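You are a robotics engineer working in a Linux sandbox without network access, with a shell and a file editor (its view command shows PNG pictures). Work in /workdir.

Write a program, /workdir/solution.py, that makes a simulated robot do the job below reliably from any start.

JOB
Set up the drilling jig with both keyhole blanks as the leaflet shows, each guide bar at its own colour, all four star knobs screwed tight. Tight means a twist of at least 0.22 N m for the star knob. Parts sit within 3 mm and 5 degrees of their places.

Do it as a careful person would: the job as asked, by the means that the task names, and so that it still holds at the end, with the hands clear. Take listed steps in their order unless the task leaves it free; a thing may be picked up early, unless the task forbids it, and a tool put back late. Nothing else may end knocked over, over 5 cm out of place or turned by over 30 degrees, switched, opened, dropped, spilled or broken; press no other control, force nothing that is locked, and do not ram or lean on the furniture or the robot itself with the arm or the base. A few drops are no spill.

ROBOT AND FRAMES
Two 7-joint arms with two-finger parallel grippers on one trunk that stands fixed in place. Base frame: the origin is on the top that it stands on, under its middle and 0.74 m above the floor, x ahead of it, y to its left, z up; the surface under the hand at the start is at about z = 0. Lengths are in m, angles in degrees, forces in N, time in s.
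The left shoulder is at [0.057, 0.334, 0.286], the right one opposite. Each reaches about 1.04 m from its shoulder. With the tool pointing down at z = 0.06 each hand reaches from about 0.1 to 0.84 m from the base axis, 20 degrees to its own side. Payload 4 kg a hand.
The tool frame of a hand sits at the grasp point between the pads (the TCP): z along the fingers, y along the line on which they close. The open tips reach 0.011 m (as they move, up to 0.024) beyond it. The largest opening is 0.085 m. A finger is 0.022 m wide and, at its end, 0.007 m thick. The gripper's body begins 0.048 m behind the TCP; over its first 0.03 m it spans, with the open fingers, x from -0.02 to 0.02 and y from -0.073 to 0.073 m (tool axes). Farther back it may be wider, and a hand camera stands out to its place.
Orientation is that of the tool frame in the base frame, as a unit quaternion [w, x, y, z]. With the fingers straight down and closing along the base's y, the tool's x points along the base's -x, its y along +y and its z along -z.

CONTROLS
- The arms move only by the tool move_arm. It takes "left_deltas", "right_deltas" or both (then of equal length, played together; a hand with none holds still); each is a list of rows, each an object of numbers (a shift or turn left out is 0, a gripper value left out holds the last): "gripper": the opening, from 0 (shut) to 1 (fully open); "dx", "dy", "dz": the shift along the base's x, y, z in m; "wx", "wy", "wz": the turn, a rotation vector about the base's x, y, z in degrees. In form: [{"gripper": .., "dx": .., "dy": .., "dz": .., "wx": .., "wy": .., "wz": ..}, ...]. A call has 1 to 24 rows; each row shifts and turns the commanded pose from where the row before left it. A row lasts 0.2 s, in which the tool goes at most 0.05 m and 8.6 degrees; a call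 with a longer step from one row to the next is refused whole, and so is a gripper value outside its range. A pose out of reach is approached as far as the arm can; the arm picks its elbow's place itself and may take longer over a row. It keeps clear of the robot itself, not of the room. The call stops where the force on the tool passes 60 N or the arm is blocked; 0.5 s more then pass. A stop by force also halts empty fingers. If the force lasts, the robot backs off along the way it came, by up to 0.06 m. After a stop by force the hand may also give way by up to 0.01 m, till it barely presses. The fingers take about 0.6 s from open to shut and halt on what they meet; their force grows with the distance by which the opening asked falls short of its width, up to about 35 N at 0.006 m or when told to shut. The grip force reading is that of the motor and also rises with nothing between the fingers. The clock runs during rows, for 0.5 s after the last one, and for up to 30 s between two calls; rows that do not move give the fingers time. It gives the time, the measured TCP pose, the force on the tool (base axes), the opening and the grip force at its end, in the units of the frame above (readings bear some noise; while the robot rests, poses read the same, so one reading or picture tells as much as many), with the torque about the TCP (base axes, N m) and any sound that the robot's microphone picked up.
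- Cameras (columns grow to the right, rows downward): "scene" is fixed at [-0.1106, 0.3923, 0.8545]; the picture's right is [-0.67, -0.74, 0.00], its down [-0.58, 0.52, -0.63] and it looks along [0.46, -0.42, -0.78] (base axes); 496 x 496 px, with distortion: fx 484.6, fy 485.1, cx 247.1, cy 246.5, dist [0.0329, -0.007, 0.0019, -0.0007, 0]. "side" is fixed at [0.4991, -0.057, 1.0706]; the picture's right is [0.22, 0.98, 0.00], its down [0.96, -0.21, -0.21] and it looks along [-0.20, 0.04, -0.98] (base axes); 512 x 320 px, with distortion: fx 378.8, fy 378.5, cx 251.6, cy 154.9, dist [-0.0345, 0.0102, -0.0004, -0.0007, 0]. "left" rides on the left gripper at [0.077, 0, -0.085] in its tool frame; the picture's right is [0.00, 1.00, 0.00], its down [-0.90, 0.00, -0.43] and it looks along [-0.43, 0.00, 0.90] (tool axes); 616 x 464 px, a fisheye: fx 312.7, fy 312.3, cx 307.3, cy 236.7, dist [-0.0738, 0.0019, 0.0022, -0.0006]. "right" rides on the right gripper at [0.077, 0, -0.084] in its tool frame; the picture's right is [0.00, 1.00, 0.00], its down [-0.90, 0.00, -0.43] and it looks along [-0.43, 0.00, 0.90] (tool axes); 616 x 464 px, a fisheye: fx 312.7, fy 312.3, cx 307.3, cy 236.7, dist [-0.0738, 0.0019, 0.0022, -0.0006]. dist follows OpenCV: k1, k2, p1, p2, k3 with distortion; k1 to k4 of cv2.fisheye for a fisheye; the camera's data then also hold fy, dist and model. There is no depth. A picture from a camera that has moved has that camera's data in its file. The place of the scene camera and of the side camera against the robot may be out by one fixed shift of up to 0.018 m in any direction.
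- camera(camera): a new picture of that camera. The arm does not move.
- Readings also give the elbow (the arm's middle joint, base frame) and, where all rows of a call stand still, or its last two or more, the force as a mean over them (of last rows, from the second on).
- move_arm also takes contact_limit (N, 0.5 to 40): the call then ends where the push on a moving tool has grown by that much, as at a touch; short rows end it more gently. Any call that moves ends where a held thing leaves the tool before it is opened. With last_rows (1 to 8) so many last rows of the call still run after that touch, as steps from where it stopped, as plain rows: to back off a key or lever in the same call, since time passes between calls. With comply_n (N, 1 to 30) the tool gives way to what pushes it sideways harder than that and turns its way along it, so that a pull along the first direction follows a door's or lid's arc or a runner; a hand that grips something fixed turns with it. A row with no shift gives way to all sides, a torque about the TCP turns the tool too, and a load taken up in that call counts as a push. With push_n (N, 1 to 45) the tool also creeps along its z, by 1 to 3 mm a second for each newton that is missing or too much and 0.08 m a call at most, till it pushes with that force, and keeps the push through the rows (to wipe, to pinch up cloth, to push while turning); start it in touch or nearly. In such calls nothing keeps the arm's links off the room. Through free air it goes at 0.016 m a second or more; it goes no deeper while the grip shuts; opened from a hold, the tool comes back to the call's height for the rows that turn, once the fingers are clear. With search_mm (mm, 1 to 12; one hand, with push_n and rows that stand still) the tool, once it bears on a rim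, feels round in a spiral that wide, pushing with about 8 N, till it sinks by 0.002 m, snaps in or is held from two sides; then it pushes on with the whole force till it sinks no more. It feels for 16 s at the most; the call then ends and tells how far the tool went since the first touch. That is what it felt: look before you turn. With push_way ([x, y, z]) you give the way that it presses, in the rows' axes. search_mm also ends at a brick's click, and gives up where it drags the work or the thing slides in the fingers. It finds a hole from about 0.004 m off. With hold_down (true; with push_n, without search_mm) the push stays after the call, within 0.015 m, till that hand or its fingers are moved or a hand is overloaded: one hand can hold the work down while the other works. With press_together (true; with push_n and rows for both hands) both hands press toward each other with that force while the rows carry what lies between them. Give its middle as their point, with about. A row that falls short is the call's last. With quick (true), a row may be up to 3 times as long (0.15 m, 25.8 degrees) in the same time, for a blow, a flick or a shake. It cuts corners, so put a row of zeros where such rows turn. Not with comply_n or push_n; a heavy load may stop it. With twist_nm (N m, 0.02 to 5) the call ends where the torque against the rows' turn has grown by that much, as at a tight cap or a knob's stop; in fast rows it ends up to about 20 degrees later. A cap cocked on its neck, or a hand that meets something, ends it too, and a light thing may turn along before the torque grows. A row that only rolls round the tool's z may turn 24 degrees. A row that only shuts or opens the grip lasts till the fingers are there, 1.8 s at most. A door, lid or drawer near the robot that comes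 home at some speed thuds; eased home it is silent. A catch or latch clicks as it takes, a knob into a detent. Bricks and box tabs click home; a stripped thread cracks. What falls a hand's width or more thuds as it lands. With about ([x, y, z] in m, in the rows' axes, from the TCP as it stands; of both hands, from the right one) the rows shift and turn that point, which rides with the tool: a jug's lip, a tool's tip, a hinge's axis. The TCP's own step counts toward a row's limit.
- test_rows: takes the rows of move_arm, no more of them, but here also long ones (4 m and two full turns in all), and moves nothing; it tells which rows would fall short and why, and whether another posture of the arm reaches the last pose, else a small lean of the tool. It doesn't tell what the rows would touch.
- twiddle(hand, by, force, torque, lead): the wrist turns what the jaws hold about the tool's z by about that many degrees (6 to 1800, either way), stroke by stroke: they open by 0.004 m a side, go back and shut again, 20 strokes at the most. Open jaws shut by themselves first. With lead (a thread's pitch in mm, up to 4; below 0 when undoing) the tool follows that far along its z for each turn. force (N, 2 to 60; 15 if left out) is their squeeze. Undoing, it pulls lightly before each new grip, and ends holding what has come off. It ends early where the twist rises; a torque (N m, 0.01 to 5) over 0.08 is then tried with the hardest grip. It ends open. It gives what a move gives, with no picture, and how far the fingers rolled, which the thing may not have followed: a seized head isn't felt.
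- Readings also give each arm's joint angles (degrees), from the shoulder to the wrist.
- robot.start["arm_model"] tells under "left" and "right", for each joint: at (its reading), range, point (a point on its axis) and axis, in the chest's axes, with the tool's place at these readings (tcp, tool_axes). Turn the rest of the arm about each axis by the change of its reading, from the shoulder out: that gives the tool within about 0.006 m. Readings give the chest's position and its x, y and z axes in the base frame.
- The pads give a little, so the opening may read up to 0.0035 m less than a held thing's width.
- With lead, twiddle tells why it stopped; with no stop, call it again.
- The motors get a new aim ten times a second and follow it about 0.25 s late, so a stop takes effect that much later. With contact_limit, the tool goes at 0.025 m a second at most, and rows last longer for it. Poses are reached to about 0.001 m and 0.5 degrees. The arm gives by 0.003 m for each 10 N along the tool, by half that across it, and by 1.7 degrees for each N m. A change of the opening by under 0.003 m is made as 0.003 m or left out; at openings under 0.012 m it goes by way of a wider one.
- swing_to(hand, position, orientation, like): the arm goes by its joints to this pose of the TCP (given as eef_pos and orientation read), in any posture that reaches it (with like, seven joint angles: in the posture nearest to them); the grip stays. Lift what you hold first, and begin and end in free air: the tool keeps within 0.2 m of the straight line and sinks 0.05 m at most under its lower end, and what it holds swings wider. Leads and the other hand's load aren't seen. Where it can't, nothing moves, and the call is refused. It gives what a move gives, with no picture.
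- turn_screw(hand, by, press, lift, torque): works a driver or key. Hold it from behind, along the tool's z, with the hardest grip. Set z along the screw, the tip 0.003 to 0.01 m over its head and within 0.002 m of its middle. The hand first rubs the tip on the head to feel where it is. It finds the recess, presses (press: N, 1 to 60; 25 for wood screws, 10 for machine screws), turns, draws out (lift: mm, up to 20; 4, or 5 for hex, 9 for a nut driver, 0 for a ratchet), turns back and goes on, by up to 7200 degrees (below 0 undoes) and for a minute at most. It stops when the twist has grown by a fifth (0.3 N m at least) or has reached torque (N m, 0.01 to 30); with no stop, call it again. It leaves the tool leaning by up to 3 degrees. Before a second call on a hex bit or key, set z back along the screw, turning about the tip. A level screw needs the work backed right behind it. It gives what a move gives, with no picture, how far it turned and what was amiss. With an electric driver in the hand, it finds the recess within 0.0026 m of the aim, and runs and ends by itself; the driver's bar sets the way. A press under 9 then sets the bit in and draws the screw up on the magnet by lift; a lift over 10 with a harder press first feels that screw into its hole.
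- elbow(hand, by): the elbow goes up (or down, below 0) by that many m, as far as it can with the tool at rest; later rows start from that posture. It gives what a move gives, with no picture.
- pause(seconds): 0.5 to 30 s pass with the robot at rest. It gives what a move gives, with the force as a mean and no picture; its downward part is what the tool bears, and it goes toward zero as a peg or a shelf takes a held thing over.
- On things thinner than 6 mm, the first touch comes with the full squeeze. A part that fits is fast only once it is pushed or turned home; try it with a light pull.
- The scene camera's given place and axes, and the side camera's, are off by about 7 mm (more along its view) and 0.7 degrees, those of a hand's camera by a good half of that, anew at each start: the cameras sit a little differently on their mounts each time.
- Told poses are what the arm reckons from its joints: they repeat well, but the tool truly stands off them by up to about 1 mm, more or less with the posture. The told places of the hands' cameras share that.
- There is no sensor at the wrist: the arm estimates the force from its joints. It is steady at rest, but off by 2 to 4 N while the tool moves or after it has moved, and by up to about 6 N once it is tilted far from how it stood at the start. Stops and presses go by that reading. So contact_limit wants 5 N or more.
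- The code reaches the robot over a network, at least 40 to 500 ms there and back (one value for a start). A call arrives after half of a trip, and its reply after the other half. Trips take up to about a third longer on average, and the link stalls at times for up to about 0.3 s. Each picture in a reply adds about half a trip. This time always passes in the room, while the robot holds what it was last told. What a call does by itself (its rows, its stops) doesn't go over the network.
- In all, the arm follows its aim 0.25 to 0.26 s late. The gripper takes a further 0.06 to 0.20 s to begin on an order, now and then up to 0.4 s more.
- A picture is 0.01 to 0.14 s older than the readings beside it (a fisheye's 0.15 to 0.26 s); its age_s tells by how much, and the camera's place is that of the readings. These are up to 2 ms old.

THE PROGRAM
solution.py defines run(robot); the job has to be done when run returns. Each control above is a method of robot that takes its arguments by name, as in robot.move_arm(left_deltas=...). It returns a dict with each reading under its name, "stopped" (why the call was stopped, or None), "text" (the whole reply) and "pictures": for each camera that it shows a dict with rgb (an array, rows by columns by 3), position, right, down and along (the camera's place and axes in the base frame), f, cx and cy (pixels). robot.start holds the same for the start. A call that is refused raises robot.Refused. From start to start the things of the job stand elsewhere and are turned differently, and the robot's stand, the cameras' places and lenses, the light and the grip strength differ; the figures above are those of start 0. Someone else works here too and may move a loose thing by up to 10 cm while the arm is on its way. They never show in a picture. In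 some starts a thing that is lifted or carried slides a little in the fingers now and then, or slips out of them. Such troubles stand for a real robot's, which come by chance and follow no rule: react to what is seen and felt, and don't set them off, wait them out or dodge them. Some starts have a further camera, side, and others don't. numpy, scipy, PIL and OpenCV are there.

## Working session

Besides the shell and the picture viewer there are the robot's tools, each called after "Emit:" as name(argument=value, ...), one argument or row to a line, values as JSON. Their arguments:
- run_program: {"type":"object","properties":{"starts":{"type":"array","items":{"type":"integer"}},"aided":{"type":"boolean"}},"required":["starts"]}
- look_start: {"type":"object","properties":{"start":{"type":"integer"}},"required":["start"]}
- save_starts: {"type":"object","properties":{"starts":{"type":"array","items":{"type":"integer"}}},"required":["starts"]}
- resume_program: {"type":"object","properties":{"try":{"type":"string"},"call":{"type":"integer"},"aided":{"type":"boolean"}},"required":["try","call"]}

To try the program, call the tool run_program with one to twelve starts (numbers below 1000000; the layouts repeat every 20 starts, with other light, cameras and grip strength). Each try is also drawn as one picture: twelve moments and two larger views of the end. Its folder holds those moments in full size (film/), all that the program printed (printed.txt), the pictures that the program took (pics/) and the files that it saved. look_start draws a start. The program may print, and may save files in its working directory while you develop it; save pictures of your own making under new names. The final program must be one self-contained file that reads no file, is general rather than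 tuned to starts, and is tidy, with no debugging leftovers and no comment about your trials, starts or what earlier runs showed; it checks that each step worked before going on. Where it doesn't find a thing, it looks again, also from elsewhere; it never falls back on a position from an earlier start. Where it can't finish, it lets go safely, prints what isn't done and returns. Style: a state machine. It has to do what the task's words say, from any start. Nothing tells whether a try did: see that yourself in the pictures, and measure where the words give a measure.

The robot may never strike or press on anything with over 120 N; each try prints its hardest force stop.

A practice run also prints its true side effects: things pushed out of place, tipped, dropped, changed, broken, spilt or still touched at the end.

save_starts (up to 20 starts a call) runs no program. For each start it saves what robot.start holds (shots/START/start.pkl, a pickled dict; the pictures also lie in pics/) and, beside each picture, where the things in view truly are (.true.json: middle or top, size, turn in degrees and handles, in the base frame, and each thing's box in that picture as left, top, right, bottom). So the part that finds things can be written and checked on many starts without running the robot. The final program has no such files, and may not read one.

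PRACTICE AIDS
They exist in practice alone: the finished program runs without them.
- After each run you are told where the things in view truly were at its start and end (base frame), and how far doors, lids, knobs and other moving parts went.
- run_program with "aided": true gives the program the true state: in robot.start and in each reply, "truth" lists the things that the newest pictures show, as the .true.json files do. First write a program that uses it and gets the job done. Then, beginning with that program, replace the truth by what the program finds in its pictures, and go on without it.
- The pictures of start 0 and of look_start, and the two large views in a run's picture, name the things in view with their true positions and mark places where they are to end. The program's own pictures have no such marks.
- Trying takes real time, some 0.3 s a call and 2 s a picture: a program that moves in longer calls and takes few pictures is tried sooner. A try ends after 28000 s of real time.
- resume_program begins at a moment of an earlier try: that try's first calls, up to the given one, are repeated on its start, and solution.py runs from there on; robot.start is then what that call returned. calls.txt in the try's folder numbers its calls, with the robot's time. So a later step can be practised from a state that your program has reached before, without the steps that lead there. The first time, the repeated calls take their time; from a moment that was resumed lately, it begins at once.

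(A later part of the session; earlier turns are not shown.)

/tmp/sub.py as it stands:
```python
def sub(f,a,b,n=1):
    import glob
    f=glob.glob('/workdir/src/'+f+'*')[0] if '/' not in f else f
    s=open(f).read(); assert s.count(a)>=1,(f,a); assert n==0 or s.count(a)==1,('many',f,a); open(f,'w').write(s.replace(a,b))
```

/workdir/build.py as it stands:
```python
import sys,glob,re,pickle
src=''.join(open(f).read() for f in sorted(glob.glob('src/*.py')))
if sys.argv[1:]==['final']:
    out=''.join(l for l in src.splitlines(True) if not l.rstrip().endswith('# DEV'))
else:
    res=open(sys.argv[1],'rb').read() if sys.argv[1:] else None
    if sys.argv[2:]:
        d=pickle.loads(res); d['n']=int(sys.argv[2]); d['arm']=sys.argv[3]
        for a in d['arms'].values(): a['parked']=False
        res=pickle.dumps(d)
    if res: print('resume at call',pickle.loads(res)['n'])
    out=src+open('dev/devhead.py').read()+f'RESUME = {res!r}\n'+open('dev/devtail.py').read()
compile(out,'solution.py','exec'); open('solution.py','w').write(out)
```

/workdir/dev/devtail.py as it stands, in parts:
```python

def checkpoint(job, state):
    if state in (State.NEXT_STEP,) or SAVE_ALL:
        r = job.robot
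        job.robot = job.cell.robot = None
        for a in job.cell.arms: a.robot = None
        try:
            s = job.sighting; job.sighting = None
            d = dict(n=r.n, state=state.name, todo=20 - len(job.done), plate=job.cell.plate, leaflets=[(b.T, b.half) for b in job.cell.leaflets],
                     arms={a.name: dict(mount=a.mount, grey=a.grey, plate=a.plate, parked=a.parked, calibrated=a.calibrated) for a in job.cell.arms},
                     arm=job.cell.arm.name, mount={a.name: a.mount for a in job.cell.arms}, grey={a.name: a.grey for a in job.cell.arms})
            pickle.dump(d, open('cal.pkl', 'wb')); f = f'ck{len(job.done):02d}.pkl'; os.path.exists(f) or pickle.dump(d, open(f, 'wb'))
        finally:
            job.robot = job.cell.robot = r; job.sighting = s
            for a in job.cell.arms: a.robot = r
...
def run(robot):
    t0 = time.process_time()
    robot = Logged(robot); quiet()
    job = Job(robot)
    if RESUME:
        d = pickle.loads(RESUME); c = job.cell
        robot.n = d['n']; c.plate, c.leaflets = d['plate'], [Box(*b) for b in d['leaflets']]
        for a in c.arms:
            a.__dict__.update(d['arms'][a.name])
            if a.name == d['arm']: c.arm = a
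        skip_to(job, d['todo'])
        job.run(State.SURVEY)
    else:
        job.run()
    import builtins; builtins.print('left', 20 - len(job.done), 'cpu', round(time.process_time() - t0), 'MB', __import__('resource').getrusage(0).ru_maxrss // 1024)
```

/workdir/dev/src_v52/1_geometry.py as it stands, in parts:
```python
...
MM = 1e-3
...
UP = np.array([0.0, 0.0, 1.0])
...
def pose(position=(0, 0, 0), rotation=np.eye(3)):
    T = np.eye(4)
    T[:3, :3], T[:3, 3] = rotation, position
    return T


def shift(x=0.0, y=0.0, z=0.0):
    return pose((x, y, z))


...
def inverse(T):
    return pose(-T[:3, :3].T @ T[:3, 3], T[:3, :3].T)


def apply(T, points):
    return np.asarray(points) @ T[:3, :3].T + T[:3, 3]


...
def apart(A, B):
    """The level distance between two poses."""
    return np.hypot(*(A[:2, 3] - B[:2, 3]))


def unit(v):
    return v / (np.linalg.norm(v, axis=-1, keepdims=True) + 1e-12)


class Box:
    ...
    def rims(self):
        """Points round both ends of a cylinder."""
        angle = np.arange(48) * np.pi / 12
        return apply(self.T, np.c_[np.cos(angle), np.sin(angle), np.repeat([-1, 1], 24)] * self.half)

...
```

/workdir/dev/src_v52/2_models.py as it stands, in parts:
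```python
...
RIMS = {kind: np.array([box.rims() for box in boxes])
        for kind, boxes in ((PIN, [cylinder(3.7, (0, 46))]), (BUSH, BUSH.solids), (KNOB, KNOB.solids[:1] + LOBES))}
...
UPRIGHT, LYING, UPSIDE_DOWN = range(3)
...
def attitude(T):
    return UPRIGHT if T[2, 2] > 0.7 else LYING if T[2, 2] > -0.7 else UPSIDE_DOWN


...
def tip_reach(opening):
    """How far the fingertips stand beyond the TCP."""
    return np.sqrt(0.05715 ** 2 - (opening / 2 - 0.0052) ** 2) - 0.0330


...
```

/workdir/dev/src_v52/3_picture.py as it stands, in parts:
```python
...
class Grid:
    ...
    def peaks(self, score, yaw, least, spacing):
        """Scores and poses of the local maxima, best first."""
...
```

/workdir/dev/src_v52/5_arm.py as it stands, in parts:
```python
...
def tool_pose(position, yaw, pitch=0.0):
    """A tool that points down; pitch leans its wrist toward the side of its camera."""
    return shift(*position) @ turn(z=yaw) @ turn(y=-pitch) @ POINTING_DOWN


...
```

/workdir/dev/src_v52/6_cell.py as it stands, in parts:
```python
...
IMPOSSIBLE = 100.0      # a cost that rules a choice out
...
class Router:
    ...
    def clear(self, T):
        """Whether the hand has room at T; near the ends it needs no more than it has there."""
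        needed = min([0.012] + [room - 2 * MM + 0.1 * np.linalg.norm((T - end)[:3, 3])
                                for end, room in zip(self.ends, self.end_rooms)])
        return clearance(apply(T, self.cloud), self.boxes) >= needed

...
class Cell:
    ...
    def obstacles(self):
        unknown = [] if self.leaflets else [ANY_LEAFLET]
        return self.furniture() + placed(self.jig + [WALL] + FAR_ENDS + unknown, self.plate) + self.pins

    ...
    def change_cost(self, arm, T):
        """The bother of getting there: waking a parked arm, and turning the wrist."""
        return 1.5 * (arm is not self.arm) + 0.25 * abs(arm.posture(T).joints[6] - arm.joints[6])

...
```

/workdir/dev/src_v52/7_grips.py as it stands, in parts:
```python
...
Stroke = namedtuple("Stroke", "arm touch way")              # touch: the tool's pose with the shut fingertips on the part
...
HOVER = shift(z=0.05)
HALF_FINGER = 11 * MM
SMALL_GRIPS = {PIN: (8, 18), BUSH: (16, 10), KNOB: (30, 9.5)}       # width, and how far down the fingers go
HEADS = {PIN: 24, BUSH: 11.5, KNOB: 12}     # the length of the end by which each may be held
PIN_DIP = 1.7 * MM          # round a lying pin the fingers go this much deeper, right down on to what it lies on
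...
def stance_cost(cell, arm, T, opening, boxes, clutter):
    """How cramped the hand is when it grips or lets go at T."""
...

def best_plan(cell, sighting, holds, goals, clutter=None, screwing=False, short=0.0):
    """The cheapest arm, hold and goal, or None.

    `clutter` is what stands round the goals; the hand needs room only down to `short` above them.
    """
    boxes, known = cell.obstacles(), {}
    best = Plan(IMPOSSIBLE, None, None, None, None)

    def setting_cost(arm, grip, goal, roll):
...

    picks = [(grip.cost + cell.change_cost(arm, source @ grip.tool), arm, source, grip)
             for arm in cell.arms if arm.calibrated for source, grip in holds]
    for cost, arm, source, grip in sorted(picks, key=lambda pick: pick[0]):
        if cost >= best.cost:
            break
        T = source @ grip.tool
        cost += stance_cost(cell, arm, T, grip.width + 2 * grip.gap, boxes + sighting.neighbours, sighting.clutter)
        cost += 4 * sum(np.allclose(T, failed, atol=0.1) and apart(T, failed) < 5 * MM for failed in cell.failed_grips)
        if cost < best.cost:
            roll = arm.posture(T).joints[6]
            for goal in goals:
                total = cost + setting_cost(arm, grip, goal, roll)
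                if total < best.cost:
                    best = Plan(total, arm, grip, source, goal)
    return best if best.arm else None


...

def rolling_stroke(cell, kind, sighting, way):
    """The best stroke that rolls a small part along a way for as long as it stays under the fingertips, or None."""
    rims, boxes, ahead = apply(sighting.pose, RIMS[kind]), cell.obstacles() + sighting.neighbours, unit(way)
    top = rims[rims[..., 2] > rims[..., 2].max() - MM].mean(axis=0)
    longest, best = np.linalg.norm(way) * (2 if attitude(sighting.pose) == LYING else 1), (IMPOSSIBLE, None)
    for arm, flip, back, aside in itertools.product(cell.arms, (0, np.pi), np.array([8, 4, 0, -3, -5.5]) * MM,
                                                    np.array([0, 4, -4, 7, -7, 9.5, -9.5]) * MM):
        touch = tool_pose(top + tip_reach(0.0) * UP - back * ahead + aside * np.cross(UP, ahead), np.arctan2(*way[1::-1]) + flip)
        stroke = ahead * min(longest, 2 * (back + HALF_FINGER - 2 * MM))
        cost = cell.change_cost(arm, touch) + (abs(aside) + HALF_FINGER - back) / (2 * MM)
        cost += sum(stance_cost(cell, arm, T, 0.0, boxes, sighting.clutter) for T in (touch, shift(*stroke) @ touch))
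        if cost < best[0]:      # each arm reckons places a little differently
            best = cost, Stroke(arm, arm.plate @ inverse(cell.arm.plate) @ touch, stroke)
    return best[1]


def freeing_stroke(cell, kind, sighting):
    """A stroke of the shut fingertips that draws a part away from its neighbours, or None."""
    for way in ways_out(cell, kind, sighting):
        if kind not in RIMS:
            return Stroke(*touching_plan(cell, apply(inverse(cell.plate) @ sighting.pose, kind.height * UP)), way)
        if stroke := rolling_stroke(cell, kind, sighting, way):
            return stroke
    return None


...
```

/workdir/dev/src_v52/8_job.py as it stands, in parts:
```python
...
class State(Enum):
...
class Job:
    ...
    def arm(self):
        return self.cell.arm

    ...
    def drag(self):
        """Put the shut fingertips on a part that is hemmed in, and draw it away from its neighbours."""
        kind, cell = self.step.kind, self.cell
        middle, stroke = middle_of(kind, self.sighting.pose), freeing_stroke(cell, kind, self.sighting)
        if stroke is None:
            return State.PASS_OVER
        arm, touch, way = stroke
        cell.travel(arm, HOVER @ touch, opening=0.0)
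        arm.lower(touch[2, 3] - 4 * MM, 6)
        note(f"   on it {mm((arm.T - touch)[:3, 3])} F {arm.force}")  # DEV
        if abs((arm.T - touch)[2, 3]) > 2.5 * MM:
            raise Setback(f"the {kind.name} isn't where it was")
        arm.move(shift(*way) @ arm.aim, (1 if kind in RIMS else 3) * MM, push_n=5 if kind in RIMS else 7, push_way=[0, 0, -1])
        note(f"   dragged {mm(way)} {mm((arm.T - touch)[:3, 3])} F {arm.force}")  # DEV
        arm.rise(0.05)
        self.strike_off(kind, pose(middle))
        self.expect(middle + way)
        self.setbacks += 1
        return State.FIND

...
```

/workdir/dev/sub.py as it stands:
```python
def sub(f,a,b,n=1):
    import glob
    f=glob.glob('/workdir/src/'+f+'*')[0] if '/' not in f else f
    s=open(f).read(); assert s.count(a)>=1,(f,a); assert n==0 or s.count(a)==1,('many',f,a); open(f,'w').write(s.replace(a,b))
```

View /tmp/o.png

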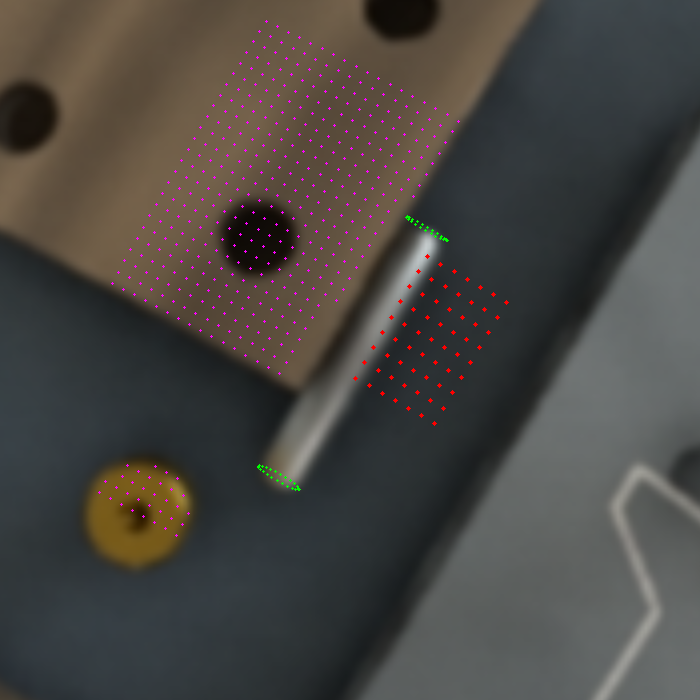

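```bash
cd /workdir && grep -n "IMPOSSIBLE =\|^def penalty" -A3 src/*.py | head -20; sed -n '/^def finger_boxes/,/^def finger_points/p' src/*.py; python3 - <<'E'
import sys; sys.path.insert(0,'dev')
from sub import sub
sub('7', """    top = rims[rims[..., 2] > rims[..., 2].max() - MM].mean(axis=0)
""", """    peaks = rims[rims[..., 2] > rims[..., 2].max() - MM]
    top, axis = peaks.mean(axis=0), sighting.pose[:3, 2]
    crest = top + np.outer(np.linspace(-0.5, 0.5, 21) * np.ptp(peaks @ axis), axis) if attitude(sighting.pose) == LYING else peaks
""")
sub('7', """        stroke = ahead * min(longest, 2 * (back + HALF_FINGER - 2 * MM))
        cost = cell.change_cost(arm, touch) + (abs(aside) + HALF_FINGER - back) / (2 * MM)
""", """        if not (np.abs(apply(inverse(touch), crest)[:, :2]) < SHUT_TIPS).all(axis=1).any():
            continue
        stroke = ahead * min(longest, 2 * (back + HALF_FINGER - 2 * MM))
        cost = cell.change_cost(arm, touch) + failure_cost(cell, touch) + (abs(aside) + HALF_FINGER - back) / (2 * MM)
""")
sub('7', """        cost += 4 * sum(np.allclose(T, failed, atol=0.1) and apart(T, failed) < 5 * MM for failed in cell.failed_grips)
""", """        cost += failure_cost(cell, T)
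""")
sub('7', """def best_plan(cell,""", '''def failure_cost(cell, T):
    """What it counts against a tool pose that much the same one has been tried in vain."""
    return 4 * sum(np.allclose(T, failed, atol=0.1) and apart(T, failed) < 5 * MM for failed in cell.failed_grips)


def best_plan(cell,''')
sub('7', """HALF_FINGER = 11 * MM
""", """HALF_FINGER = 11 * MM
SHUT_TIPS = 9.5 * MM, 5.5 * MM      # how far from the tool's axis, along its x and y, the shut fingertips surely bear
""")
sub('8', """        if abs((arm.T - touch)[2, 3]) > 2.5 * MM:
""", """        if abs((arm.T - touch)[2, 3]) > 2.5 * MM:
            cell.failed_grips.append(touch)
""")
s=open('dev/devtail.py').read()
open('dev/devtail.py','w').write(s.replace("        job.run(State.SURVEY)","        job.mishap, job.surveys = True, 1\n        job.run(State.SURVEY)").replace("def checkpoint(job, state):\n","def checkpoint(job, state):\n    if len(job.done) >= 6: job.todo.clear()\n"))
E
grep -n "^RIMS" -B3 -A4 src/*.py; grep -n "^TILTS" -A2 src/*.py; time python3 dev/t99.py; python3 build.py /tmp/ck233.pkl
```

```text
src/6_cell.py:7:IMPOSSIBLE = 100.0      # a cost that rules a choice out
src/6_cell.py-8-
src/6_cell.py-9-
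src/6_cell.py-10-@lru_cache(maxsize=64)
--
src/6_cell.py:15:def penalty(room, wanted, needed):
src/6_cell.py-16-    """A cost that rises as the room shrinks below what is wanted, and is impossible below what is needed."""
src/6_cell.py-17-    return 4 * max(0.0, 1 - room / wanted) ** 2 + (IMPOSSIBLE + 1e4 * (needed - room) if room < needed else 0)
src/6_cell.py-18-
def finger_boxes(opening):
    face, tip = opening / 2 / MM, tip_reach(opening) / MM
    links = [(11, (0, 7), (tip - 38, tip)), (11, (7, 14), (tip - 40, tip - 6.5)),
             (15, (-1, 32), (tip - 56, tip - 38)), (20, (-4, min(40, 73 - face)), (-48, tip - 54))]
    return [Box.span((-x, x), side * (face + np.array(y)), z) for x, y, z in links for side in (1, -1)]


PALM = Box.span((-20, 20), (-73, 73), (-100, -48))
HAND_BODY = [PALM, cylinder(40, (-150, -100)), cylinder(47, (-310, -150)),
             Box.span((-58, -30), (-21, 21), (-126, -86)), Box.span((40, 97), (-18, 18), (-128, -80)),
             Box.span((30, 92), (-47, 47), (-185, -133))]


# ---------------------------------------------------------------- pictures

Fit = namedtuple("Fit", "pose score count")


def ramp(value, low, high):
    return np.clip((value - low) / (high - low), 0, 1)


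def doubled(v):
    """Plane vectors with their angles doubled and their lengths squared, so that opposite ones agree."""
    return np.stack([v[..., 0] ** 2 - v[..., 1] ** 2, 2 * v[..., 0] * v[..., 1]], axis=-1)


def grain(layers):
    """Across which direction (doubled) an edge runs at each point of the layers, whichever side is the lighter."""
    slopes = [np.dstack([ndimage.gaussian_filter(layer, 0.6, order=order) for order in ((0, 1), (1, 0))]) for layer in layers]
    power = sum((slope ** 2).sum(axis=2) for slope in slopes)
    usual = (power + ndimage.gaussian_filter(power, 1.5)) / 2 + 0.015 ** 2
    return (sum(map(doubled, slopes)) / usual[..., None]).astype(np.float32)


class Picture:
    """One picture, with its camera's pose corrected by the mount found in calibration."""

    def __init__(self, data, mount=np.eye(4), grey=np.zeros(3), hand=()):
        axes = Rotation.from_matrix(np.array([data["right"], data["down"], data["along"]]).T)
        self.told = pose(data["position"], axes.as_matrix())
        self.T = self.told @ mount
        self.focal = np.array([data["f"], data.get("fy", data["f"])])
        self.centre = np.array([data["cx"], data["cy"]])
        self.dist = list(data.get("dist", [])) + [0.0] * 5
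        self.fisheye = data.get("model") == "fisheye"
        self.image = cv2.GaussianBlur(np.asarray(data["rgb"], np.float32), (0, 0), 0.7)
        self.grey = grey            # the log colour of neutral grey in this camera
        self.hand = list(hand)      # the boxes of the hand that stand in the picture

    @property
    def eye(self):
        return self.T[:3, 3]

    def project(self, points):
        x, y, z = np.moveaxis((points - self.eye) @ self.T[:3, :3], -1, 0)
        k = self.dist
        if self.fisheye:
            r = np.hypot(x, y) + 1e-12
            a = np.arctan2(r, z)
            scale = a * np.polyval([k[3], k[2], k[1], k[0], 1], a * a) / r
            u, v = x * scale, y * scale
        else:
            x, y = np.clip([x / np.maximum(z, 1e-3), y / np.maximum(z, 1e-3)], -1.5, 1.5)
            r2 = x * x + y * y
            scale = np.polyval([k[4], k[1], k[0], 1], r2)
            u = x * scale + 2 * k[2] * x * y + k[3] * (r2 + 2 * x * x)
            v = y * scale + 2 * k[3] * x * y + k[2] * (r2 + 2 * y * y)
        return np.stack([u, v], axis=-1) * self.focal + self.centre

    def shows(self, points, blockers=()):
        """Which points lie in the picture and are covered neither by the hand nor by `blockers`."""
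        pixel = self.project(points)
        size = np.array(self.image.shape[1::-1])
        seen = ((pixel > 3) & (pixel < size - 4)).all(axis=-1)
        if self.fisheye:
            seen &= np.linalg.norm((pixel - self.centre) / self.focal, axis=-1) < 0.94
        for box in self.hand + list(blockers):
            seen &= ~box.hides(self.eye, points)
        return seen

    def sample(self, image, pixels):
        pixels = pixels.astype(np.float32)
        return cv2.remap(image, pixels[..., 0], pixels[..., 1], cv2.INTER_LINEAR, borderMode=cv2.BORDER_REPLICATE)

    def colour_at(self, points):
        """The median log colour at those of the points that are in view."""
        pixels = self.project(points[self.shows(points)])
        return np.median(np.log(self.sample(self.image, pixels[None])[0] + 6), axis=0)

    def share(self, colour, points):
        return self.sample(self.classes()[colour], self.project(points)[None]).mean()

    def regrade(self, grey):
        self.grey = grey
        self.classes.cache_clear()

    @lru_cache(maxsize=4)
    def classes(self):
        """How much each pixel belongs to each colour class; also the grain of the picture."""
        log = np.log(self.image + 6) - self.grey
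        red, blue = log[..., 0] - log[..., 1], log[..., 2] - log[..., 1]
        warm, light = red - blue, log.mean(axis=2)
        mat = (warm < -0.07) & (warm > -0.35) & (self.image[..., 2] > 30)
        light = light - np.median(light[mat] if mat.any() else light)
        hue = cv2.GaussianBlur(warm, (0, 0), 1.0)
        gold = ramp(-blue, 0.5, 0.8) * ramp(-red, -0.8, -0.6)
        glare = cv2.dilate(gold, np.ones((7, 7))) * ramp(light, 0.2, 0.45) * ramp(-blue, 0.1, 0.25)
        ridge = cv2.morphologyEx(log[..., 2], cv2.MORPH_TOPHAT, cv2.getStructuringElement(cv2.MORPH_ELLIPSE, (19, 19)))
        return {
            "red": ramp(red, 0.5, 0.75),
            "blue": ramp(-warm, 0.42, 0.62),
            "wood": ramp(warm, 0.1, 0.24) * ramp(-red, -0.6, -0.45) * ramp(blue, -0.7, -0.5),
            "gold": np.maximum(gold, glare),
            "paper": ramp(light, 0.2, 0.45) * ramp(warm, -0.1, -0.02),
            "dark": ramp(hue, -0.09, 0.0) * ramp(-hue, -0.26, -0.16) * ramp(-light, -0.2, 0.1),
            "mat": ramp(-hue, 0.03, 0.08) * ramp(hue, -0.42, -0.32),
            "steel": ramp(ridge, 0.1, 0.25) * (1 - gold),
            "grain": grain([light, warm]),
        }

    def contour(self, rims):
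        """Pixels round the silhouette of some cylinders, and outward normals as long as their share of it."""
        pixels = self.project(rims)
        corner = pixels.min(axis=(0, 1)) - 1
        fine = np.round((pixels - corner) * 4).astype(np.int32)
        mask = np.zeros(fine.max(axis=(0, 1))[::-1] + 4, np.uint8)
        for rim in fine:
            cv2.fillConvexPoly(mask, cv2.convexHull(rim), 1)
        line = cv2.findContours(mask, cv2.RETR_EXTERNAL, cv2.CHAIN_APPROX_NONE)[0][0][:, 0]
        normals = (np.roll(line, 4, axis=0) - np.roll(line, -4, axis=0))[::5, ::-1] * [1, -1]
        return line[::5] / 4 + corner, normals / np.linalg.norm(normals, axis=1).sum()

    def likeness(self, kind, T, shifts=np.zeros((1, 3))):
        """How well edges and colours bear out a small part's silhouette, about 0 to 1, at T moved by each shift."""
        line, normals = self.contour(apply(T, RIMS[kind]))
        middle, out, classes = middle_of(kind, T), unit(normals), self.classes()
        pixels = (line + (self.project(middle + shifts) - self.project(middle))[:, None]).astype(np.float32)
        edge = (self.sample(classes["grain"], pixels) * doubled(out)).sum(axis=2)
        step = self.sample(classes[kind.colour], pixels - 2 * out) - self.sample(classes[kind.colour], pixels + 2 * out)
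        return (0.77 * edge + 0.23 * step) @ np.linalg.norm(normals, axis=1)

    def find_edges(self, edges, T, reach, blockers=()):
        """The model's edge points in view; for each, the pixel and normal of the edge near it, and whether there is one."""
        points, normals = apply(T, edges.points), edges.normals @ T[:3, :3].T
        facing = (normals * unit(self.eye - points)).sum(axis=1) > 0.03
        use = self.shows(points, blockers) & ~(edges.walled & facing)
        points, normals = points[use], normals[use]
        if not use.any():
            return points, points[:, :2], points[:, :2], use[use]
        pixel = self.project(points)
        along = self.project(points + MM * np.cross(T[:3, 2], normals)) - pixel
        across = unit(along[:, ::-1] * [1, -1])
        across *= np.sign(((self.project(points + MM * normals) - pixel) * across).sum(axis=1))[:, None]
        steps = np.arange(-reach - 1.5, reach + 1.51, 0.5)
        profile = self.sample(self.image, pixel[:, None] + steps[:, None] * across[:, None])
        profile = (profile * edges.tones[use][:, None]).sum(axis=2)
        drop, steps = profile[:, :-4] - profile[:, 4:], steps[2:-2]
        best = (drop * (1 - 0.4 * (steps / steps[-1]) ** 2))[:, 1:-1].argmax(axis=1) + 1
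        before, peak, after = (drop[np.arange(len(best)), best + i] for i in (-1, 0, 1))
        offset = steps[best] + 0.25 * (before - after) / np.minimum(before - 2 * peak + after, -1e-6)
        found = (peak > 4) & (np.abs(offset - steps[best]) < 0.6)
        return edges.points[use], pixel + np.where(found, offset, 0)[:, None] * across, across, found

    def misfit(self, marks, T):
        points, pixel, across, found = marks
        return ((self.project(apply(T, points)) - pixel) * across).sum(axis=1)[found]

    def fit(self, edges, start, spread, reaches=(7, 4, 2, 2), blockers=(), frame=None):
        """Move a model from `start` on to the edges in the picture.

        `spread` says how freely it may shift and turn in its own axes, or in those of `frame`.
        """
        frame = start if frame is None else frame
        spread, step, inside = np.asarray(spread, float), np.zeros(6), inverse(frame) @ start

        def moved(by):
            return nudged(frame, by) @ inside

        for reach in reaches:
            marks = self.find_edges(edges, moved(step), reach, blockers)
            if marks[3].sum() < 6:
                return Fit(start, 0.0, len(marks[3]))
            slope = np.stack([self.misfit(marks, moved(step + 1e-5 * axis)) for axis in np.eye(6)], axis=1)
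            error = self.misfit(marks, moved(step))
            slope = (slope - error[:, None]) / 1e-5
            change = np.zeros(6)
            for _ in range(6):
                weight = 2.0 / (1 + ((error + slope @ change) / max(0.4, reach / 4)) ** 2)
                change = np.linalg.solve((slope.T * weight) @ slope + np.diag(spread ** -2),
                                         -(slope.T * weight) @ error - step / spread ** 2)
            step += change
        good = np.abs(self.misfit(marks, moved(step))) < 1.0
        return Fit(moved(step), good.sum() / len(marks[3]), len(marks[3]))


class Grid:
    """A level, square lattice of points; index (i, j) runs along the base's x and y."""

    def __init__(self, centre, half, pitch):
        self.pitch, count = pitch, int(half / pitch)
        self.corner = np.asarray(centre[:2]) - count * pitch
        line = np.arange(2 * count + 1) * pitch
        self.xy = self.corner + np.stack(np.meshgrid(line, line, indexing="ij"), axis=-1)

    def points(self, z):
        return np.dstack([self.xy, np.full(self.xy.shape[:2], z)])

    def heights(self, boxes):
        """How high the upright boxes reach over each point."""
        tops = [(box.T[2, 3] + box.half[2]) * (box.distance(self.points(box.T[2, 3]).reshape(-1, 3)) < 0) for box in boxes]
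        return np.max(tops, axis=0).reshape(self.xy.shape[:2])

    def lay(self, picture, z, *colours, blockers=()):
        """The picture's colour classes as they fall on the plane at height z, then where it shows that plane."""
        points = self.points(z)
        pixels = picture.project(points)
        return [picture.sample(picture.classes()[colour], pixels) for colour in colours] + [picture.shows(points, blockers)]

    def stencil(self, outlines, yaw, half):
        """A kernel that is 1 inside the turned outlines."""
        count = int(half * MM / self.pitch) + 1
        kernel = np.zeros((2 * count + 1,) * 2, np.uint8)
        for outline in outlines:
            corners = outline @ turn(z=yaw)[:2, :2].T * MM / self.pitch + count
            cv2.fillPoly(kernel, [np.round(corners[:, ::-1] * 16).astype(np.int32)], 1, shift=4)
        return kernel.astype(np.float32)

    def match(self, layers, yaws):
        """Slide and turn a pattern over the lattice; gives the best score and turn at each point.

        Each layer is a map of +1, -1 or 0 (unseen), the outlines where it should be +1, and those where it should be -1.
        """
        half = max(np.linalg.norm(outline, axis=1).max() for _, on, off in layers for outline in on + off)
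        scores = []
        for yaw in yaws:
            score = 0
            for signs, on, off in layers:
                inside = self.stencil(on, yaw, half)
                outside = self.stencil(off, yaw, half) * (1 - inside)
                kernel = inside / inside.sum() - outside / outside.sum()
                score = score + cv2.filter2D(signs, -1, kernel, borderType=cv2.BORDER_CONSTANT)
            scores.append(score / (2 * len(layers)))
        return np.max(scores, axis=0), yaws[np.argmax(scores, axis=0)]

    def peaks(self, score, yaw, least, spacing):
        """Scores and poses of the local maxima, best first."""
        tops = np.argwhere((score > least) & (score == ndimage.maximum_filter(score, 5)))
        kept = []
        for i, j in sorted(tops, key=lambda top: -score[tuple(top)]):
            T = planar(*self.xy[i, j], yaw[i, j])
            if all(apart(T, other) > spacing for _, other in kept):
                kept.append((float(score[i, j]), T))
        return kept


def signed(share, seen):
    return ((2 * share - 1) * seen).astype(np.float32)


# ---------------------------------------------------------------- finding things

def spot_plate(picture, grid):
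    """Scores and rough poses of the plate, from its red and blue patches."""
    *shares, seen = grid.lay(picture, PLATE_TOP * MM, *ROW)
    layers = [(signed(share, seen), [patch for c, patch in PATCHES if c == colour], [rectangle(45, 130, x)])
              for share, (colour, x) in zip(shares, ROW.items())]
    return grid.peaks(*grid.match(layers, np.arange(0, 360, 5) * DEG), 0.35, 0.1)[:1]


def measure_plate(picture, near):
    """The plate's pose in a hand camera's picture, with no trust in the camera's mount."""
    for _, rough in spot_plate(picture, Grid(near[:2, 3], 0.22, 2 * MM)):
        fit = picture.fit(PLATE.edges, rough, [10 * MM] * 3 + [0.015, 0.015, 0.1], (14, 8, 4, 2, 2), placed(STUD_SOLIDS, rough))
        if fit.score > 0.55 and fit.count > 100:
            return fit.pose
    return None


def solve_mount(views):
< truncated lines 290-436 >
...eturn [T for T in poses if shows_pin(picture, T)]


def shows_pin(picture, T):
    top = apply(T, np.c_[circle(1.5 * MM, corners=8), np.full(8, PIN.height)])
    return picture.shows(top).all() and picture.share("wood", top) < 0.5


def least_fit(kind, T):
    """The score that a find must reach; on top of other things, much looks a little like a small part."""
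    return max(LEAST_FIT[kind], 0.68 * (level_of(kind, T) > 2 * MM)) if kind in RIMS else 0.6


def examine(kind, picture, place, screens, within, aloft=False):
    """The exact poses of the loose things of a kind that a close picture shows round a place, the likeliest first."""
    here = pose(place)
    grid = Grid(place, within + 0.02, MM) if kind in RIMS else Grid(place, within + 0.07, 2 * MM)
    hits = [T for _, T in spot(kind, picture, grid, screens, LEAST_PATCH.get(kind, 0.5), aloft)[:8]]
    if kind in RIMS:    # a pin on end shows no bright bar, and much else does: there the place and the best match come first
        hits = [here] + hits if kind is PIN else sorted(hits, key=lambda T: apart(T, here))
        fits = (locate(kind, [picture], T[:3, 3], screens) for T in hits)
    else:
        hits += [T @ turn(z=np.pi) for T in hits]
        fits = [measure(kind, picture, T, 6 * MM, screens) for T in hits]
        fits += [measure_askew(kind, picture, T, screens) for T in hits if aloft]
        fits = sorted((fit for fit in fits if fit.count > 0.25 * len(kind.edges.points)
                       and clearance(apply(fit.pose, [(kind.height - 4.5 * MM) * UP]), screens) > 0),
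                      key=lambda fit: apart(fit.pose, here) - 0.3 * fit.score)
    for fit in fits:
        if (kind is not KNOB or within > 0.1) and fit.score > 0.55 and (kind in RIMS or fit is fits[0]): note(f"   {kind.name} {show(fit.pose)} {fit.score:.2f} {fit.count}")  # DEV
        if fit.score > least_fit(kind, fit.pose):
            yield fit.pose


class Clutter:
    """Low things on the table: for each sort, where on a grid they stand and how high they are."""

    def __init__(self, grid, sorts):
        self.grid = grid
        self.sorts = [((ndimage.distance_transform_edt(~np.pad(taken, 1, constant_values=True)) - 0.5) * grid.pitch, top)
                      for taken, top in sorts]

    def distances(self, points):
        """The least distance from the points to each sort of thing."""
        index = ((points[:, :2] - self.grid.corner) / self.grid.pitch + 1).T
        return [np.hypot(np.maximum(ndimage.map_coordinates(gaps, index, order=1, mode="nearest"), 0),
                         np.maximum(points[:, 2] - top, 0)).min() for gaps, top in self.sorts]


# Colour class: two heights between which such things have upright sides, and their top.
CLUTTER_HEIGHTS = {"wood": (1, 10, 19), "red": (19, 29, 29), "blue": (19, 29, 29), "gold": (8, 15, 21)}


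def clutter_round(picture, centre, known, level=0.0):
    """The coloured things round a place, other than those in the `known` boxes, and what the picture doesn't show.

    A `level` above the table is that of the wood on which something lies there.
    """
    grid, known = Grid(centre, 0.2, 1.25 * MM), [box.grown(MM) for box in known]
    sorts = [(~picture.shows(grid.points(0.01)), LOW_THINGS)]
    for colour, (low, high, top) in CLUTTER_HEIGHTS.items():
        laid = [grid.lay(picture, z * MM, colour, blockers=known) for z in (low, high)]
        taken = np.all([(share > 0.5) & seen for share, seen in laid], axis=0)
        sorts.append((ndimage.binary_opening(taken, np.ones((3, 3))), level if colour == "wood" and level > 5 * MM else top * MM))
    return Clutter(grid, sorts)


def not_bare(picture, known):
    """All that a picture doesn't show to be bare mat."""
    grid = Grid(picture.eye, 0.3, 2.5 * MM)
    mat, seen = grid.lay(picture, 0.0, "mat", blockers=known)
    return Clutter(grid, [(ndimage.binary_opening(mat < 0.5, np.ones((2, 2))) | ~seen, LOW_THINGS)])

# ---------------------------------------------------------------- one arm

class Setback(Exception):
    """A step did not work; the state machine looks again and retries."""


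class Refusal(Setback):
    """The robot did not accept a call, so nothing has moved."""


Posture = namedtuple("Posture", "joints slack links")
ROW_KEYS = ("dx", "dy", "dz", "wx", "wy", "wz")


def tool_pose(position, yaw, pitch=0.0):
    """A tool that points down; pitch leans its wrist toward the side of its camera."""
    return shift(*position) @ turn(z=yaw) @ turn(y=-pitch) @ POINTING_DOWN


def between(A, B, step):
    """Poses from A (left out) to B, one for each row."""
    way, spin = B[:3, 3] - A[:3, 3], rotation_between(A, B)
    count = int(np.ceil(max(1, np.linalg.norm(way) / step, np.linalg.norm(spin) / (7 * DEG))))
    return [pose(A[:3, 3] + t * way, (turn(*(t * spin)) @ A)[:3, :3]) for t in np.arange(1, count + 1) / count]


def angle_about(axis, a, b):
    return np.arctan2(axis @ np.cross(a, b), a @ b)


class Arm:
    """Moves one hand, and keeps track of the pose that it was last told."""

    def __init__(self, robot, readings, name):
        self.robot, self.readings, self.name = robot, readings, name
        model = robot.start["arm_model"][name]
        chest = pose(robot.start["chest position"], np.array(robot.start["chest axes"]).T)
        points = apply(chest, model["point"] + [model["tcp"]])
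        self.hinges = list(zip(points, np.array(model["axis"]) @ chest[:3, :3].T, np.array(model["at"]) * DEG))
        self.tool = chest @ pose(model["tcp"], Rotation.from_matrix(np.array(model["tool_axes"]).T).as_matrix())
        self.shoulder = np.r_[points[0, :2], points[1, 2]]
        self.upper, self.fore, self.last = np.linalg.norm(np.diff(points[1::2], axis=0), axis=1)
        self.sense = -np.sign(model["axis"][0][2])
        self.aim, self.doubt = self.T, 0.0
        self.mount, self.grey = np.eye(4), np.zeros(3)
        self.plate = None       # the plate's pose as this arm reckons it
        self.calibrated = self.parked = False
        self.shut = False       # the fingers have been told to shut
        self.calls = 0

    @property
    def T(self):
        w, *xyz = self.readings[self.name + "_orientation"]
        return pose(self.readings[self.name + "_eef_pos"], Rotation.from_quat(xyz + [w]).as_matrix())

    @property
    def opening(self):
        return self.readings[self.name + "_opening"]

    @property
    def joints(self):
        return np.array(self.readings[self.name + "_joint angles"]) * DEG

    @property
    def force(self):
        return np.array(self.readings[self.name + "_wrist_force"])

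    def bearing(self, T):
        wrist = T[:3, 3] - self.last * T[:3, 2] - self.shoulder
        return np.arctan2(wrist[1], wrist[0])

    def posture(self, T):
        """The joint angles for a tool pose with the elbow up, the reach to spare, and the elbow and wrist."""
        wrist = T[:3, 3] - self.last * T[:3, 2]
        way = wrist - self.shoulder
        span = np.linalg.norm(way)
        slack = min(span - 0.262, self.upper + self.fore - 0.008 - span, np.hypot(*way[:2]) - 0.1)
        lift = np.arccos(np.clip((span ** 2 + self.upper ** 2 - self.fore ** 2) / (2 * span * self.upper), -1, 1))
        hinge = unit(np.cross(UP, way))
        upper = (turn(*(-lift * hinge))[:3, :3]) @ way / span
        elbow = self.shoulder + self.upper * upper
        fore = unit(wrist - elbow)
        bend = unit(np.cross(fore, T[:3, 2]))
        bend *= np.sign(bend @ hinge + 1e-9)
        joints = np.array([-self.sense * self.bearing(T), angle_about(hinge, UP, upper), 0,
                           angle_about(hinge, upper, fore), self.sense * angle_about(fore, hinge, bend),
                           angle_about(bend, fore, T[:3, 2]), self.sense * angle_about(T[:3, 2], bend, -T[:3, 1])])
        return Posture(joints, min(slack, (112 * DEG - abs(joints[5])) * 0.3), (elbow, wrist))

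    def forward(self, joints):
        """The tool's pose, and the elbow and wrist, at these joint angles."""
        T, points = np.eye(4), []
        for (point, axis, zero), angle in zip(self.hinges, joints):
            points.append(apply(T, point))
            T = T @ shift(*point) @ turn(*((angle - zero) * axis)) @ shift(*-point)
        return T @ self.tool, (points[3], points[5])

    def spine(self, links):
        """Points along the middle of the upper arm and the forearm."""
        elbow, wrist = links
        return np.vstack([np.linspace(self.shoulder, elbow, 7)[2:], np.linspace(elbow, wrist, 7)[1:]])

    def call(self, control, **arguments):
        self.calls += 1
        try:
            reply = getattr(self.robot, control)(**arguments)
        except self.robot.Refused as refusal:
            raise Refusal(f"{control} was refused: {refusal}") from None
        self.readings.update({key: value for key, value in reply.items() if key != "pictures"})
        return reply

    def rows(self, poses):
        steps = zip([self.aim] + poses, poses)
        return [dict(zip(ROW_KEYS, map(float, np.r_[B[:3, 3] - A[:3, 3], rotation_between(A, B) / DEG])))
                for A, B in steps]

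    def forget_aim(self):
        self.aim, self.doubt = self.T, 10.0

    def follow(self, poses, free=True, opening=None, **options):
        """Run through the poses, one row each; gives why the arm stopped, or None.

        After a free move the reading scatters about the aim, so it refines what is known of the aim.
        """
        while poses:
            part, poses = poses[:24], poses[24:]
            rows = self.rows(part)
            if opening is not None:
                rows[0]["gripper"], self.shut = float(np.clip(opening / FULL_OPENING, 0, 1)), opening == 0
            stopped = self.call("move_arm", **{self.name + "_deltas": rows}, **options)["stopped"]
            if stopped or "push_n" in options or "comply_n" in options:
                self.forget_aim()
                return stopped
            self.aim = part[-1]
        if free:
            gain = (self.doubt + 0.05) / (self.doubt + 1.05)
            self.aim = pose(self.aim[:3, 3] + gain * (self.T - self.aim)[:3, 3],
                            (turn(*gain * rotation_between(self.aim, self.T)) @ self.aim)[:3, :3])
            self.doubt = gain
        return None

    def move(self, goal, step=0.025, **options):
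        return self.follow(between(self.aim, goal, step), **options)

    def glide(self, goal, step=0.025, **options):
        """A straight move on which nothing should be met."""
        stopped = self.move(goal, step, **options)
        if stopped:
            raise Setback("stopped on the way: " + stopped)

    def grip(self, opening):
        self.follow([self.aim], free=False, opening=opening)

    def swing(self, goal, joints, splits=3):
        """Go by the joints; a swing that is refused is made in two halves."""
        x, y, z, w = Rotation.from_matrix(goal[:3, :3]).as_quat()
        try:
            stopped = self.call("swing_to", hand=self.name, position=goal[:3, 3].tolist(), orientation=[w, x, y, z],
                                like=(joints / DEG).tolist())["stopped"]
        except Refusal:
            if not splits:
                raise
            halfway = (self.joints + joints) / 2
            self.swing(self.forward(halfway)[0], halfway, splits - 1)
            self.swing(goal, joints, splits - 1)
            return
        self.forget_aim()
        if stopped:
            raise Setback("stopped on the way: " + stopped)

    def press(self, force, **options):
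        """Push straight down until the hand sinks no further."""
        self.follow([self.aim] * (2 if options else 10), push_n=force, push_way=[0, 0, -1], **options)

    def rub(self, force, radius):
        """Go twice round a small circle while pushing down."""
        way = np.vstack([np.tile(circle(radius, corners=8), (2, 1)), np.zeros((3, 2))])
        self.follow([shift(*point) @ self.aim for point in way], push_n=force, push_way=[0, 0, -1])

    def slide(self, way):
        """Take something a short, level way against friction: the arm gives, so its aim has to run ahead of the hand."""
        goal = self.T[:3, 3] + way
        for _ in range(12):
            rest = (goal - self.T[:3, 3]) * [1, 1, 0]
            note(f"   sliding {mm(way)} rest {mm(rest)} F {self.force}")  # DEV
            if rest @ unit(way) < 0.4 * MM:
                break
            self.move(shift(*0.8 * MM * unit(rest)) @ self.aim, free=False)

    def lower(self, z, limit):
        """Go straight down to height z; gives whether something was met before that."""
        return bool(self.move(shift(z=min(z - self.aim[2, 3], -MM)) @ self.aim, 4 * MM, contact_limit=limit))

    def rise(self, by, **options):
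        """Go straight up; after a push the aim lies deeper than the hand, so a second move may be needed."""
        goal = shift(z=by) @ self.aim
        for _ in range(2):
            self.glide(goal, 0.01, **options)
            if abs((self.T - goal)[2, 3]) < 3 * MM:
                break

    def solids(self):
        elbow, wrist = self.forward(self.joints)[1]
        return [rod(self.shoulder, elbow, 0.05), rod(elbow, wrist, 0.05)] + placed(HAND_BODY, self.T)


# ---------------------------------------------------------------- both arms among the obstacles

BODY_POINTS = np.vstack([box.skin(20 * MM) for box in HAND_BODY])
LOW_THINGS = 0.032      # loose parts and their holders are all lower than this
ELBOW_ROOM = 0.06       # the links keep this much further from the wall
IMPOSSIBLE = 100.0      # a cost that rules a choice out


@lru_cache(maxsize=64)
def finger_points(opening, pitch):
src/2_models.py-119-
src/2_models.py-120-# The small parts: the rims of the cylinders that make up their silhouettes, and the tilts at which they come to rest.
src/2_models.py-121-LOBES = [cylinder(13.3, (16, 28))] + [cylinder(4.3, (16, 28), x, y) for x, y in circle(12, corners=6)]
src/2_models.py:122:RIMS = {kind: np.array([box.rims() for box in boxes])
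src/2_models.py-123-        for kind, boxes in ((PIN, [cylinder(3.7, (0, 46))]), (BUSH, BUSH.solids), (KNOB, KNOB.solids[:1] + LOBES))}
src/2_models.py-124-LEANING = 65
src/2_models.py-125-TILTS = {PIN: (0, 90, LEANING), BUSH: (0, 90, 180), KNOB: (0, 70, 180, 90)}
src/2_models.py-126-UPRIGHT, LYING, UPSIDE_DOWN = range(3)
src/2_models.py:125:TILTS = {PIN: (0, 90, LEANING), BUSH: (0, 90, 180), KNOB: (0, 70, 180, 90)}
src/2_models.py-126-UPRIGHT, LYING, UPSIDE_DOWN = range(3)
src/2_models.py-127-# The patch of colour by which each is first spotted: its outline, height and period.
['[386.7 145.2 5.0]', '[386.4 88.3 5.0]', '[386.0 31.5 5.0]', '[244.8 133.8 5.0]', '[242.7 89.2 5.0]', '[244.3 44.6 5.0]']
[440.9 43.5 3.7] [-0.01 -1.    0.  ] 0.8747641694509483 0.0
take False
resume at call 383
Traceback (most recent call last):
  File "/workdir/dev/t99.py", line 19, in <module>
    st=freeing_stroke(c,PIN,s); print(st.arm.name,show(st.touch@POINTING_DOWN),mm(st.way))
                                      ^^^^^^
AttributeError: 'NoneType' object has no attribute 'arm'

real	0m16.495s
user	0m16.566s
sys	0m0.132s
```

```bash
cd /workdir && python3 - <<'E'
import re
s=open('src/7_grips.py').read()
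a=s.index('def rolling_stroke'); b=s.index('def freeing_stroke')
s=s[:a]+'''def rolling_stroke(cell, kind, sighting, way):
    """The best stroke that rolls or slides a small part along a way for as long as it stays under the fingertips, or None."""
    rims, boxes, ahead = apply(sighting.pose, RIMS[kind]), cell.obstacles() + sighting.neighbours, unit(way)
    crest, axis = rims[rims[..., 2] > rims[..., 2].max() - MM], sighting.pose[:3, 2]
    top, longest, best = crest.mean(axis=0), np.linalg.norm(way), (IMPOSSIBLE, None)
    if attitude(sighting.pose) == LYING:        # across its axis it rolls, half as far as the fingertips go
        crest = top + np.outer(np.linspace(-0.5, 0.5, 21) * np.ptp(crest @ axis), axis)
        longest *= 2 - (axis @ ahead) ** 2
    for arm, quarters, back, aside in itertools.product(cell.arms, range(4), np.array([8, 4, 0, -3, -5.5]) * MM,
                                                        np.array([0, 4, -4, 7, -7, 9.5, -9.5]) * MM):
        place = top + tip_reach(0.0) * UP - back * ahead + aside * np.cross(UP, ahead)
        touch = tool_pose(place, np.arctan2(*way[1::-1]) + quarters * np.pi / 2)
        run = back + SHUT_TIPS[quarters % 2] - MM + np.ptp(crest @ ahead) / 2
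        if run > 3 * MM and (np.abs(apply(inverse(touch), crest)[:, :2]) < SHUT_TIPS).all(axis=1).any():
            stroke = ahead * min(longest, 2 * run)
            cost = cell.change_cost(arm, touch) + failure_cost(cell, touch) + (abs(aside) + longest / 2 - run) / (2 * MM)
            cost += sum(stance_cost(cell, arm, T, 0.0, boxes, sighting.clutter) for T in (touch, shift(*stroke) @ touch))
            if cost < best[0]:      # each arm reckons places a little differently
                best = cost, Stroke(arm, arm.plate @ inverse(cell.arm.plate) @ touch, stroke)
    return best[1]


'''.replace("(abs(aside) + longest / 2 - run) / (2 * MM)","(abs(aside) + max(longest / 2 - run, 0)) / (2 * MM)").replace("run","span")+s[b:]
s=s.replace("SHUT_TIPS = 9.5 * MM, 5.5 * MM      #","SHUT_TIPS = 10 * MM, 6 * MM     #")
open('src/7_grips.py','w').write(s)
E
awk 'length>130 && !/DEV/' src/*.py; time python3 dev/t99.py; python3 build.py /tmp/ck233.pkl
```

```text
['[386.7 145.2 5.0]', '[386.4 88.3 5.0]', '[386.0 31.5 5.0]', '[244.8 133.8 5.0]', '[242.7 89.2 5.0]', '[244.3 44.6 5.0]']
[440.9 43.5 3.7] [-0.01 -1.    0.  ] 0.8747641694509483 0.0
take False
left [431.4 39.6 31.1][-0.0 -0.0 -0.4] [0.3 50.0 0.0]
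resume at call 383
real	0m15.968s
user	0m16.058s
sys	0m0.119s
```

Emit:
resume_program(
  try="053_start233",
  call=383,
)

```text
start 233: the program ran to its end; ended at 1193 s after 243 calls; force stops 0; side effects: none; picture: runs/054_start233/film.png
truly, at the start (base frame, m): locating pin middle [0.462, 0.211, 0.028], turned -90.0 degrees; locating pin middle [0.462, 0.175, 0.028], turned -90.0 degrees; locating pin middle [0.462, 0.139, 0.028], turned -90.0 degrees; locating pin middle [0.498, 0.211, 0.028], turned -90.0 degrees; locating pin middle [0.498, 0.175, 0.028], turned -90.0 degrees; locating pin middle [0.498, 0.139, 0.028], turned -90.0 degrees; backing strip middle [0.17, -0.174, 0.005], turned -138.0 degrees; keyhole blank middle [0.3, 0.283, 0.023], turned -90.0 degrees; blue guide bar middle [0.335, -0.142, 0.014], turned -92.0 degrees; drill bush middle [0.171, 0.134, 0.011], turned 43.0 degrees; drill bush middle [0.431, 0.134, 0.011], turned 137.0 degrees; backing strip middle [0.287, -0.135, 0.005], turned -91.0 degrees; keyhole blank middle [0.3, 0.407, 0.023], turned 90.0 degrees; red guide bar middle [0.382, -0.151, 0.014], turned -90.0 degrees; drill bush middle [0.488, 0.329, 0.011], turned 100.0 degrees; drill bush middle [0.456, 0.08, 0.011], turned -137.0 degrees
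truly, at the end (base frame, m): locating pin middle [0.242, 0.09, 0.028], turned -58.0 degrees; locating pin middle [0.386, 0.09, 0.028], turned -104.0 degrees; locating pin middle [0.386, 0.147, 0.028], turned -30.0 degrees; locating pin middle [0.386, 0.033, 0.028], turned -119.0 degrees; locating pin middle [0.244, 0.045, 0.028], turned -37.0 degrees; locating pin middle [0.244, 0.135, 0.028], turned -120.0 degrees; backing strip middle [0.17, -0.174, 0.005], turned -138.0 degrees; keyhole blank middle [0.3, 0.283, 0.023], turned -90.0 degrees; blue guide bar middle [0.335, -0.142, 0.014], turned -92.0 degrees; drill bush middle [0.171, 0.134, 0.011], turned 43.0 degrees; drill bush middle [0.431, 0.134, 0.011], turned 137.0 degrees; backing strip middle [0.287, -0.135, 0.005], turned -91.0 degrees; keyhole blank middle [0.3, 0.407, 0.023], turned 90.0 degrees; red guide bar middle [0.382, -0.151, 0.014], turned -90.0 degrees; drill bush middle [0.488, 0.329, 0.011], turned 100.0 degrees; drill bush middle [0.457, 0.075, 0.008], turned -176.0 degrees
left 14 cpu 159 MB 309
```

```bash
cd /workdir; d=$(ls -d runs/054*); cut -c1-170 $d/notes.txt | head -120
```

```text
looking from elsewhere: swing_to was refused: it found no way there; nothing moved
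looking from elsewhere: swing_to was refused: it found no way there; nothing moved
survey: no hand can look there
   pin block [480.7 173.9 -0.6][0.0 0.0 -0.3] 1.00 86
   locating pin [371.0 -6.4 21.7][-71.8 67.6 71.8] 0.89 1
   studied 3 [369.6 16.3 22.7] tilt 90 level 19.0 0.81
   plan left cost 4.2 grip [-19.0 0.0 23.0][69.3 -69.3 -69.3] relay to [468.5 -85.1 3.7][-110.4 29.6 110.4]
   again [0.0 -0.0 0.3][-0.7 0.0 0.0] 0.71 1
   gripped 46.1 off [-0.8 -0.3 2.4][0.1 0.1 -0.3]
   set down [0.4 -0.5 1.8]
   locating pin [468.7 -85.9 3.7][-110.1 30.0 110.1] 1.05 1
   studied 3 [448.2 -74.2 4.8] tilt 91 level 0.8 0.99
   plan right cost 6.1 grip [-24.1 -0.0 40.5][-90.0 -0.0 155.9]
   again [0.0 -1.7 0.6][0.0 0.0 0.0] 0.91 1
   gripped 7.9 off [1.2 0.2 1.4][0.0 -0.0 -0.2]
   hole [0.2 0.3 -0.0] 1.00 6
   probe [0.0 0.0] [-0.7 -0.4 -1.0] F [-3.9  0.5  4. ]
   felt -0.3
== 5 locating pin call 511
   locating pin [440.2 59.8 3.7][70.2 68.7 -70.2] 0.89 1
   locating pin [440.4 59.2 3.7][69.4 69.2 -69.4] 0.92 1
   studied 3 [440.1 35.9 3.3] tilt 90 level -0.4 0.84
   on it [0.1 0.1 0.9] F [0.2 0.6 0.3]
   dragged [0.3 50.0 0.0] [1.5 23.0 0.8] F [ 0.6 -3.9  4.3]
   locating pin [440.3 78.4 3.7][69.1 69.4 -69.1] 0.97 1
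   studied 3 [440.4 55.3 3.7] tilt 90 level 0.0 0.93
   on it [-0.3 0.2 0.4] F [0.8 0.2 0.9]
   dragged [0.2 30.0 0.0] [0.9 22.6 0.4] F [ 0.4 -2.8  5.7]
   locating pin [440.7 98.1 3.7][69.4 69.2 -69.4] 1.03 1
   studied 3 [440.6 75.4 4.1] tilt 90 level 0.4 1.00
   on it [-0.3 -0.1 0.2] F [ 1.2  0.2 -0.1]
   dragged [0.1 15.0 0.0] [1.4 12.4 -0.2] F [-0.6 -2.4  4.6]
   locating pin [441.5 110.7 3.7][69.6 69.1 -69.6] 1.06 1
   studied 3 [441.6 88.0 3.7] tilt 90 level 0.0 1.03
   plan right cost 10.2 grip [-24.2 -0.0 46.9][-99.3 -0.0 150.1]
   again [0.0 1.2 -4.9][0.7 -0.0 0.0] 0.89 1
   gripped 7.9 off [0.4 0.5 1.7][-0.0 -0.1 -0.0]
   hole [-0.3 0.1 -0.0] 1.00 7
   probe [0.0 0.0] [-0.2 -0.1 -3.0] F [-2.8  0.2 -2.5]
   felt -0.2
```

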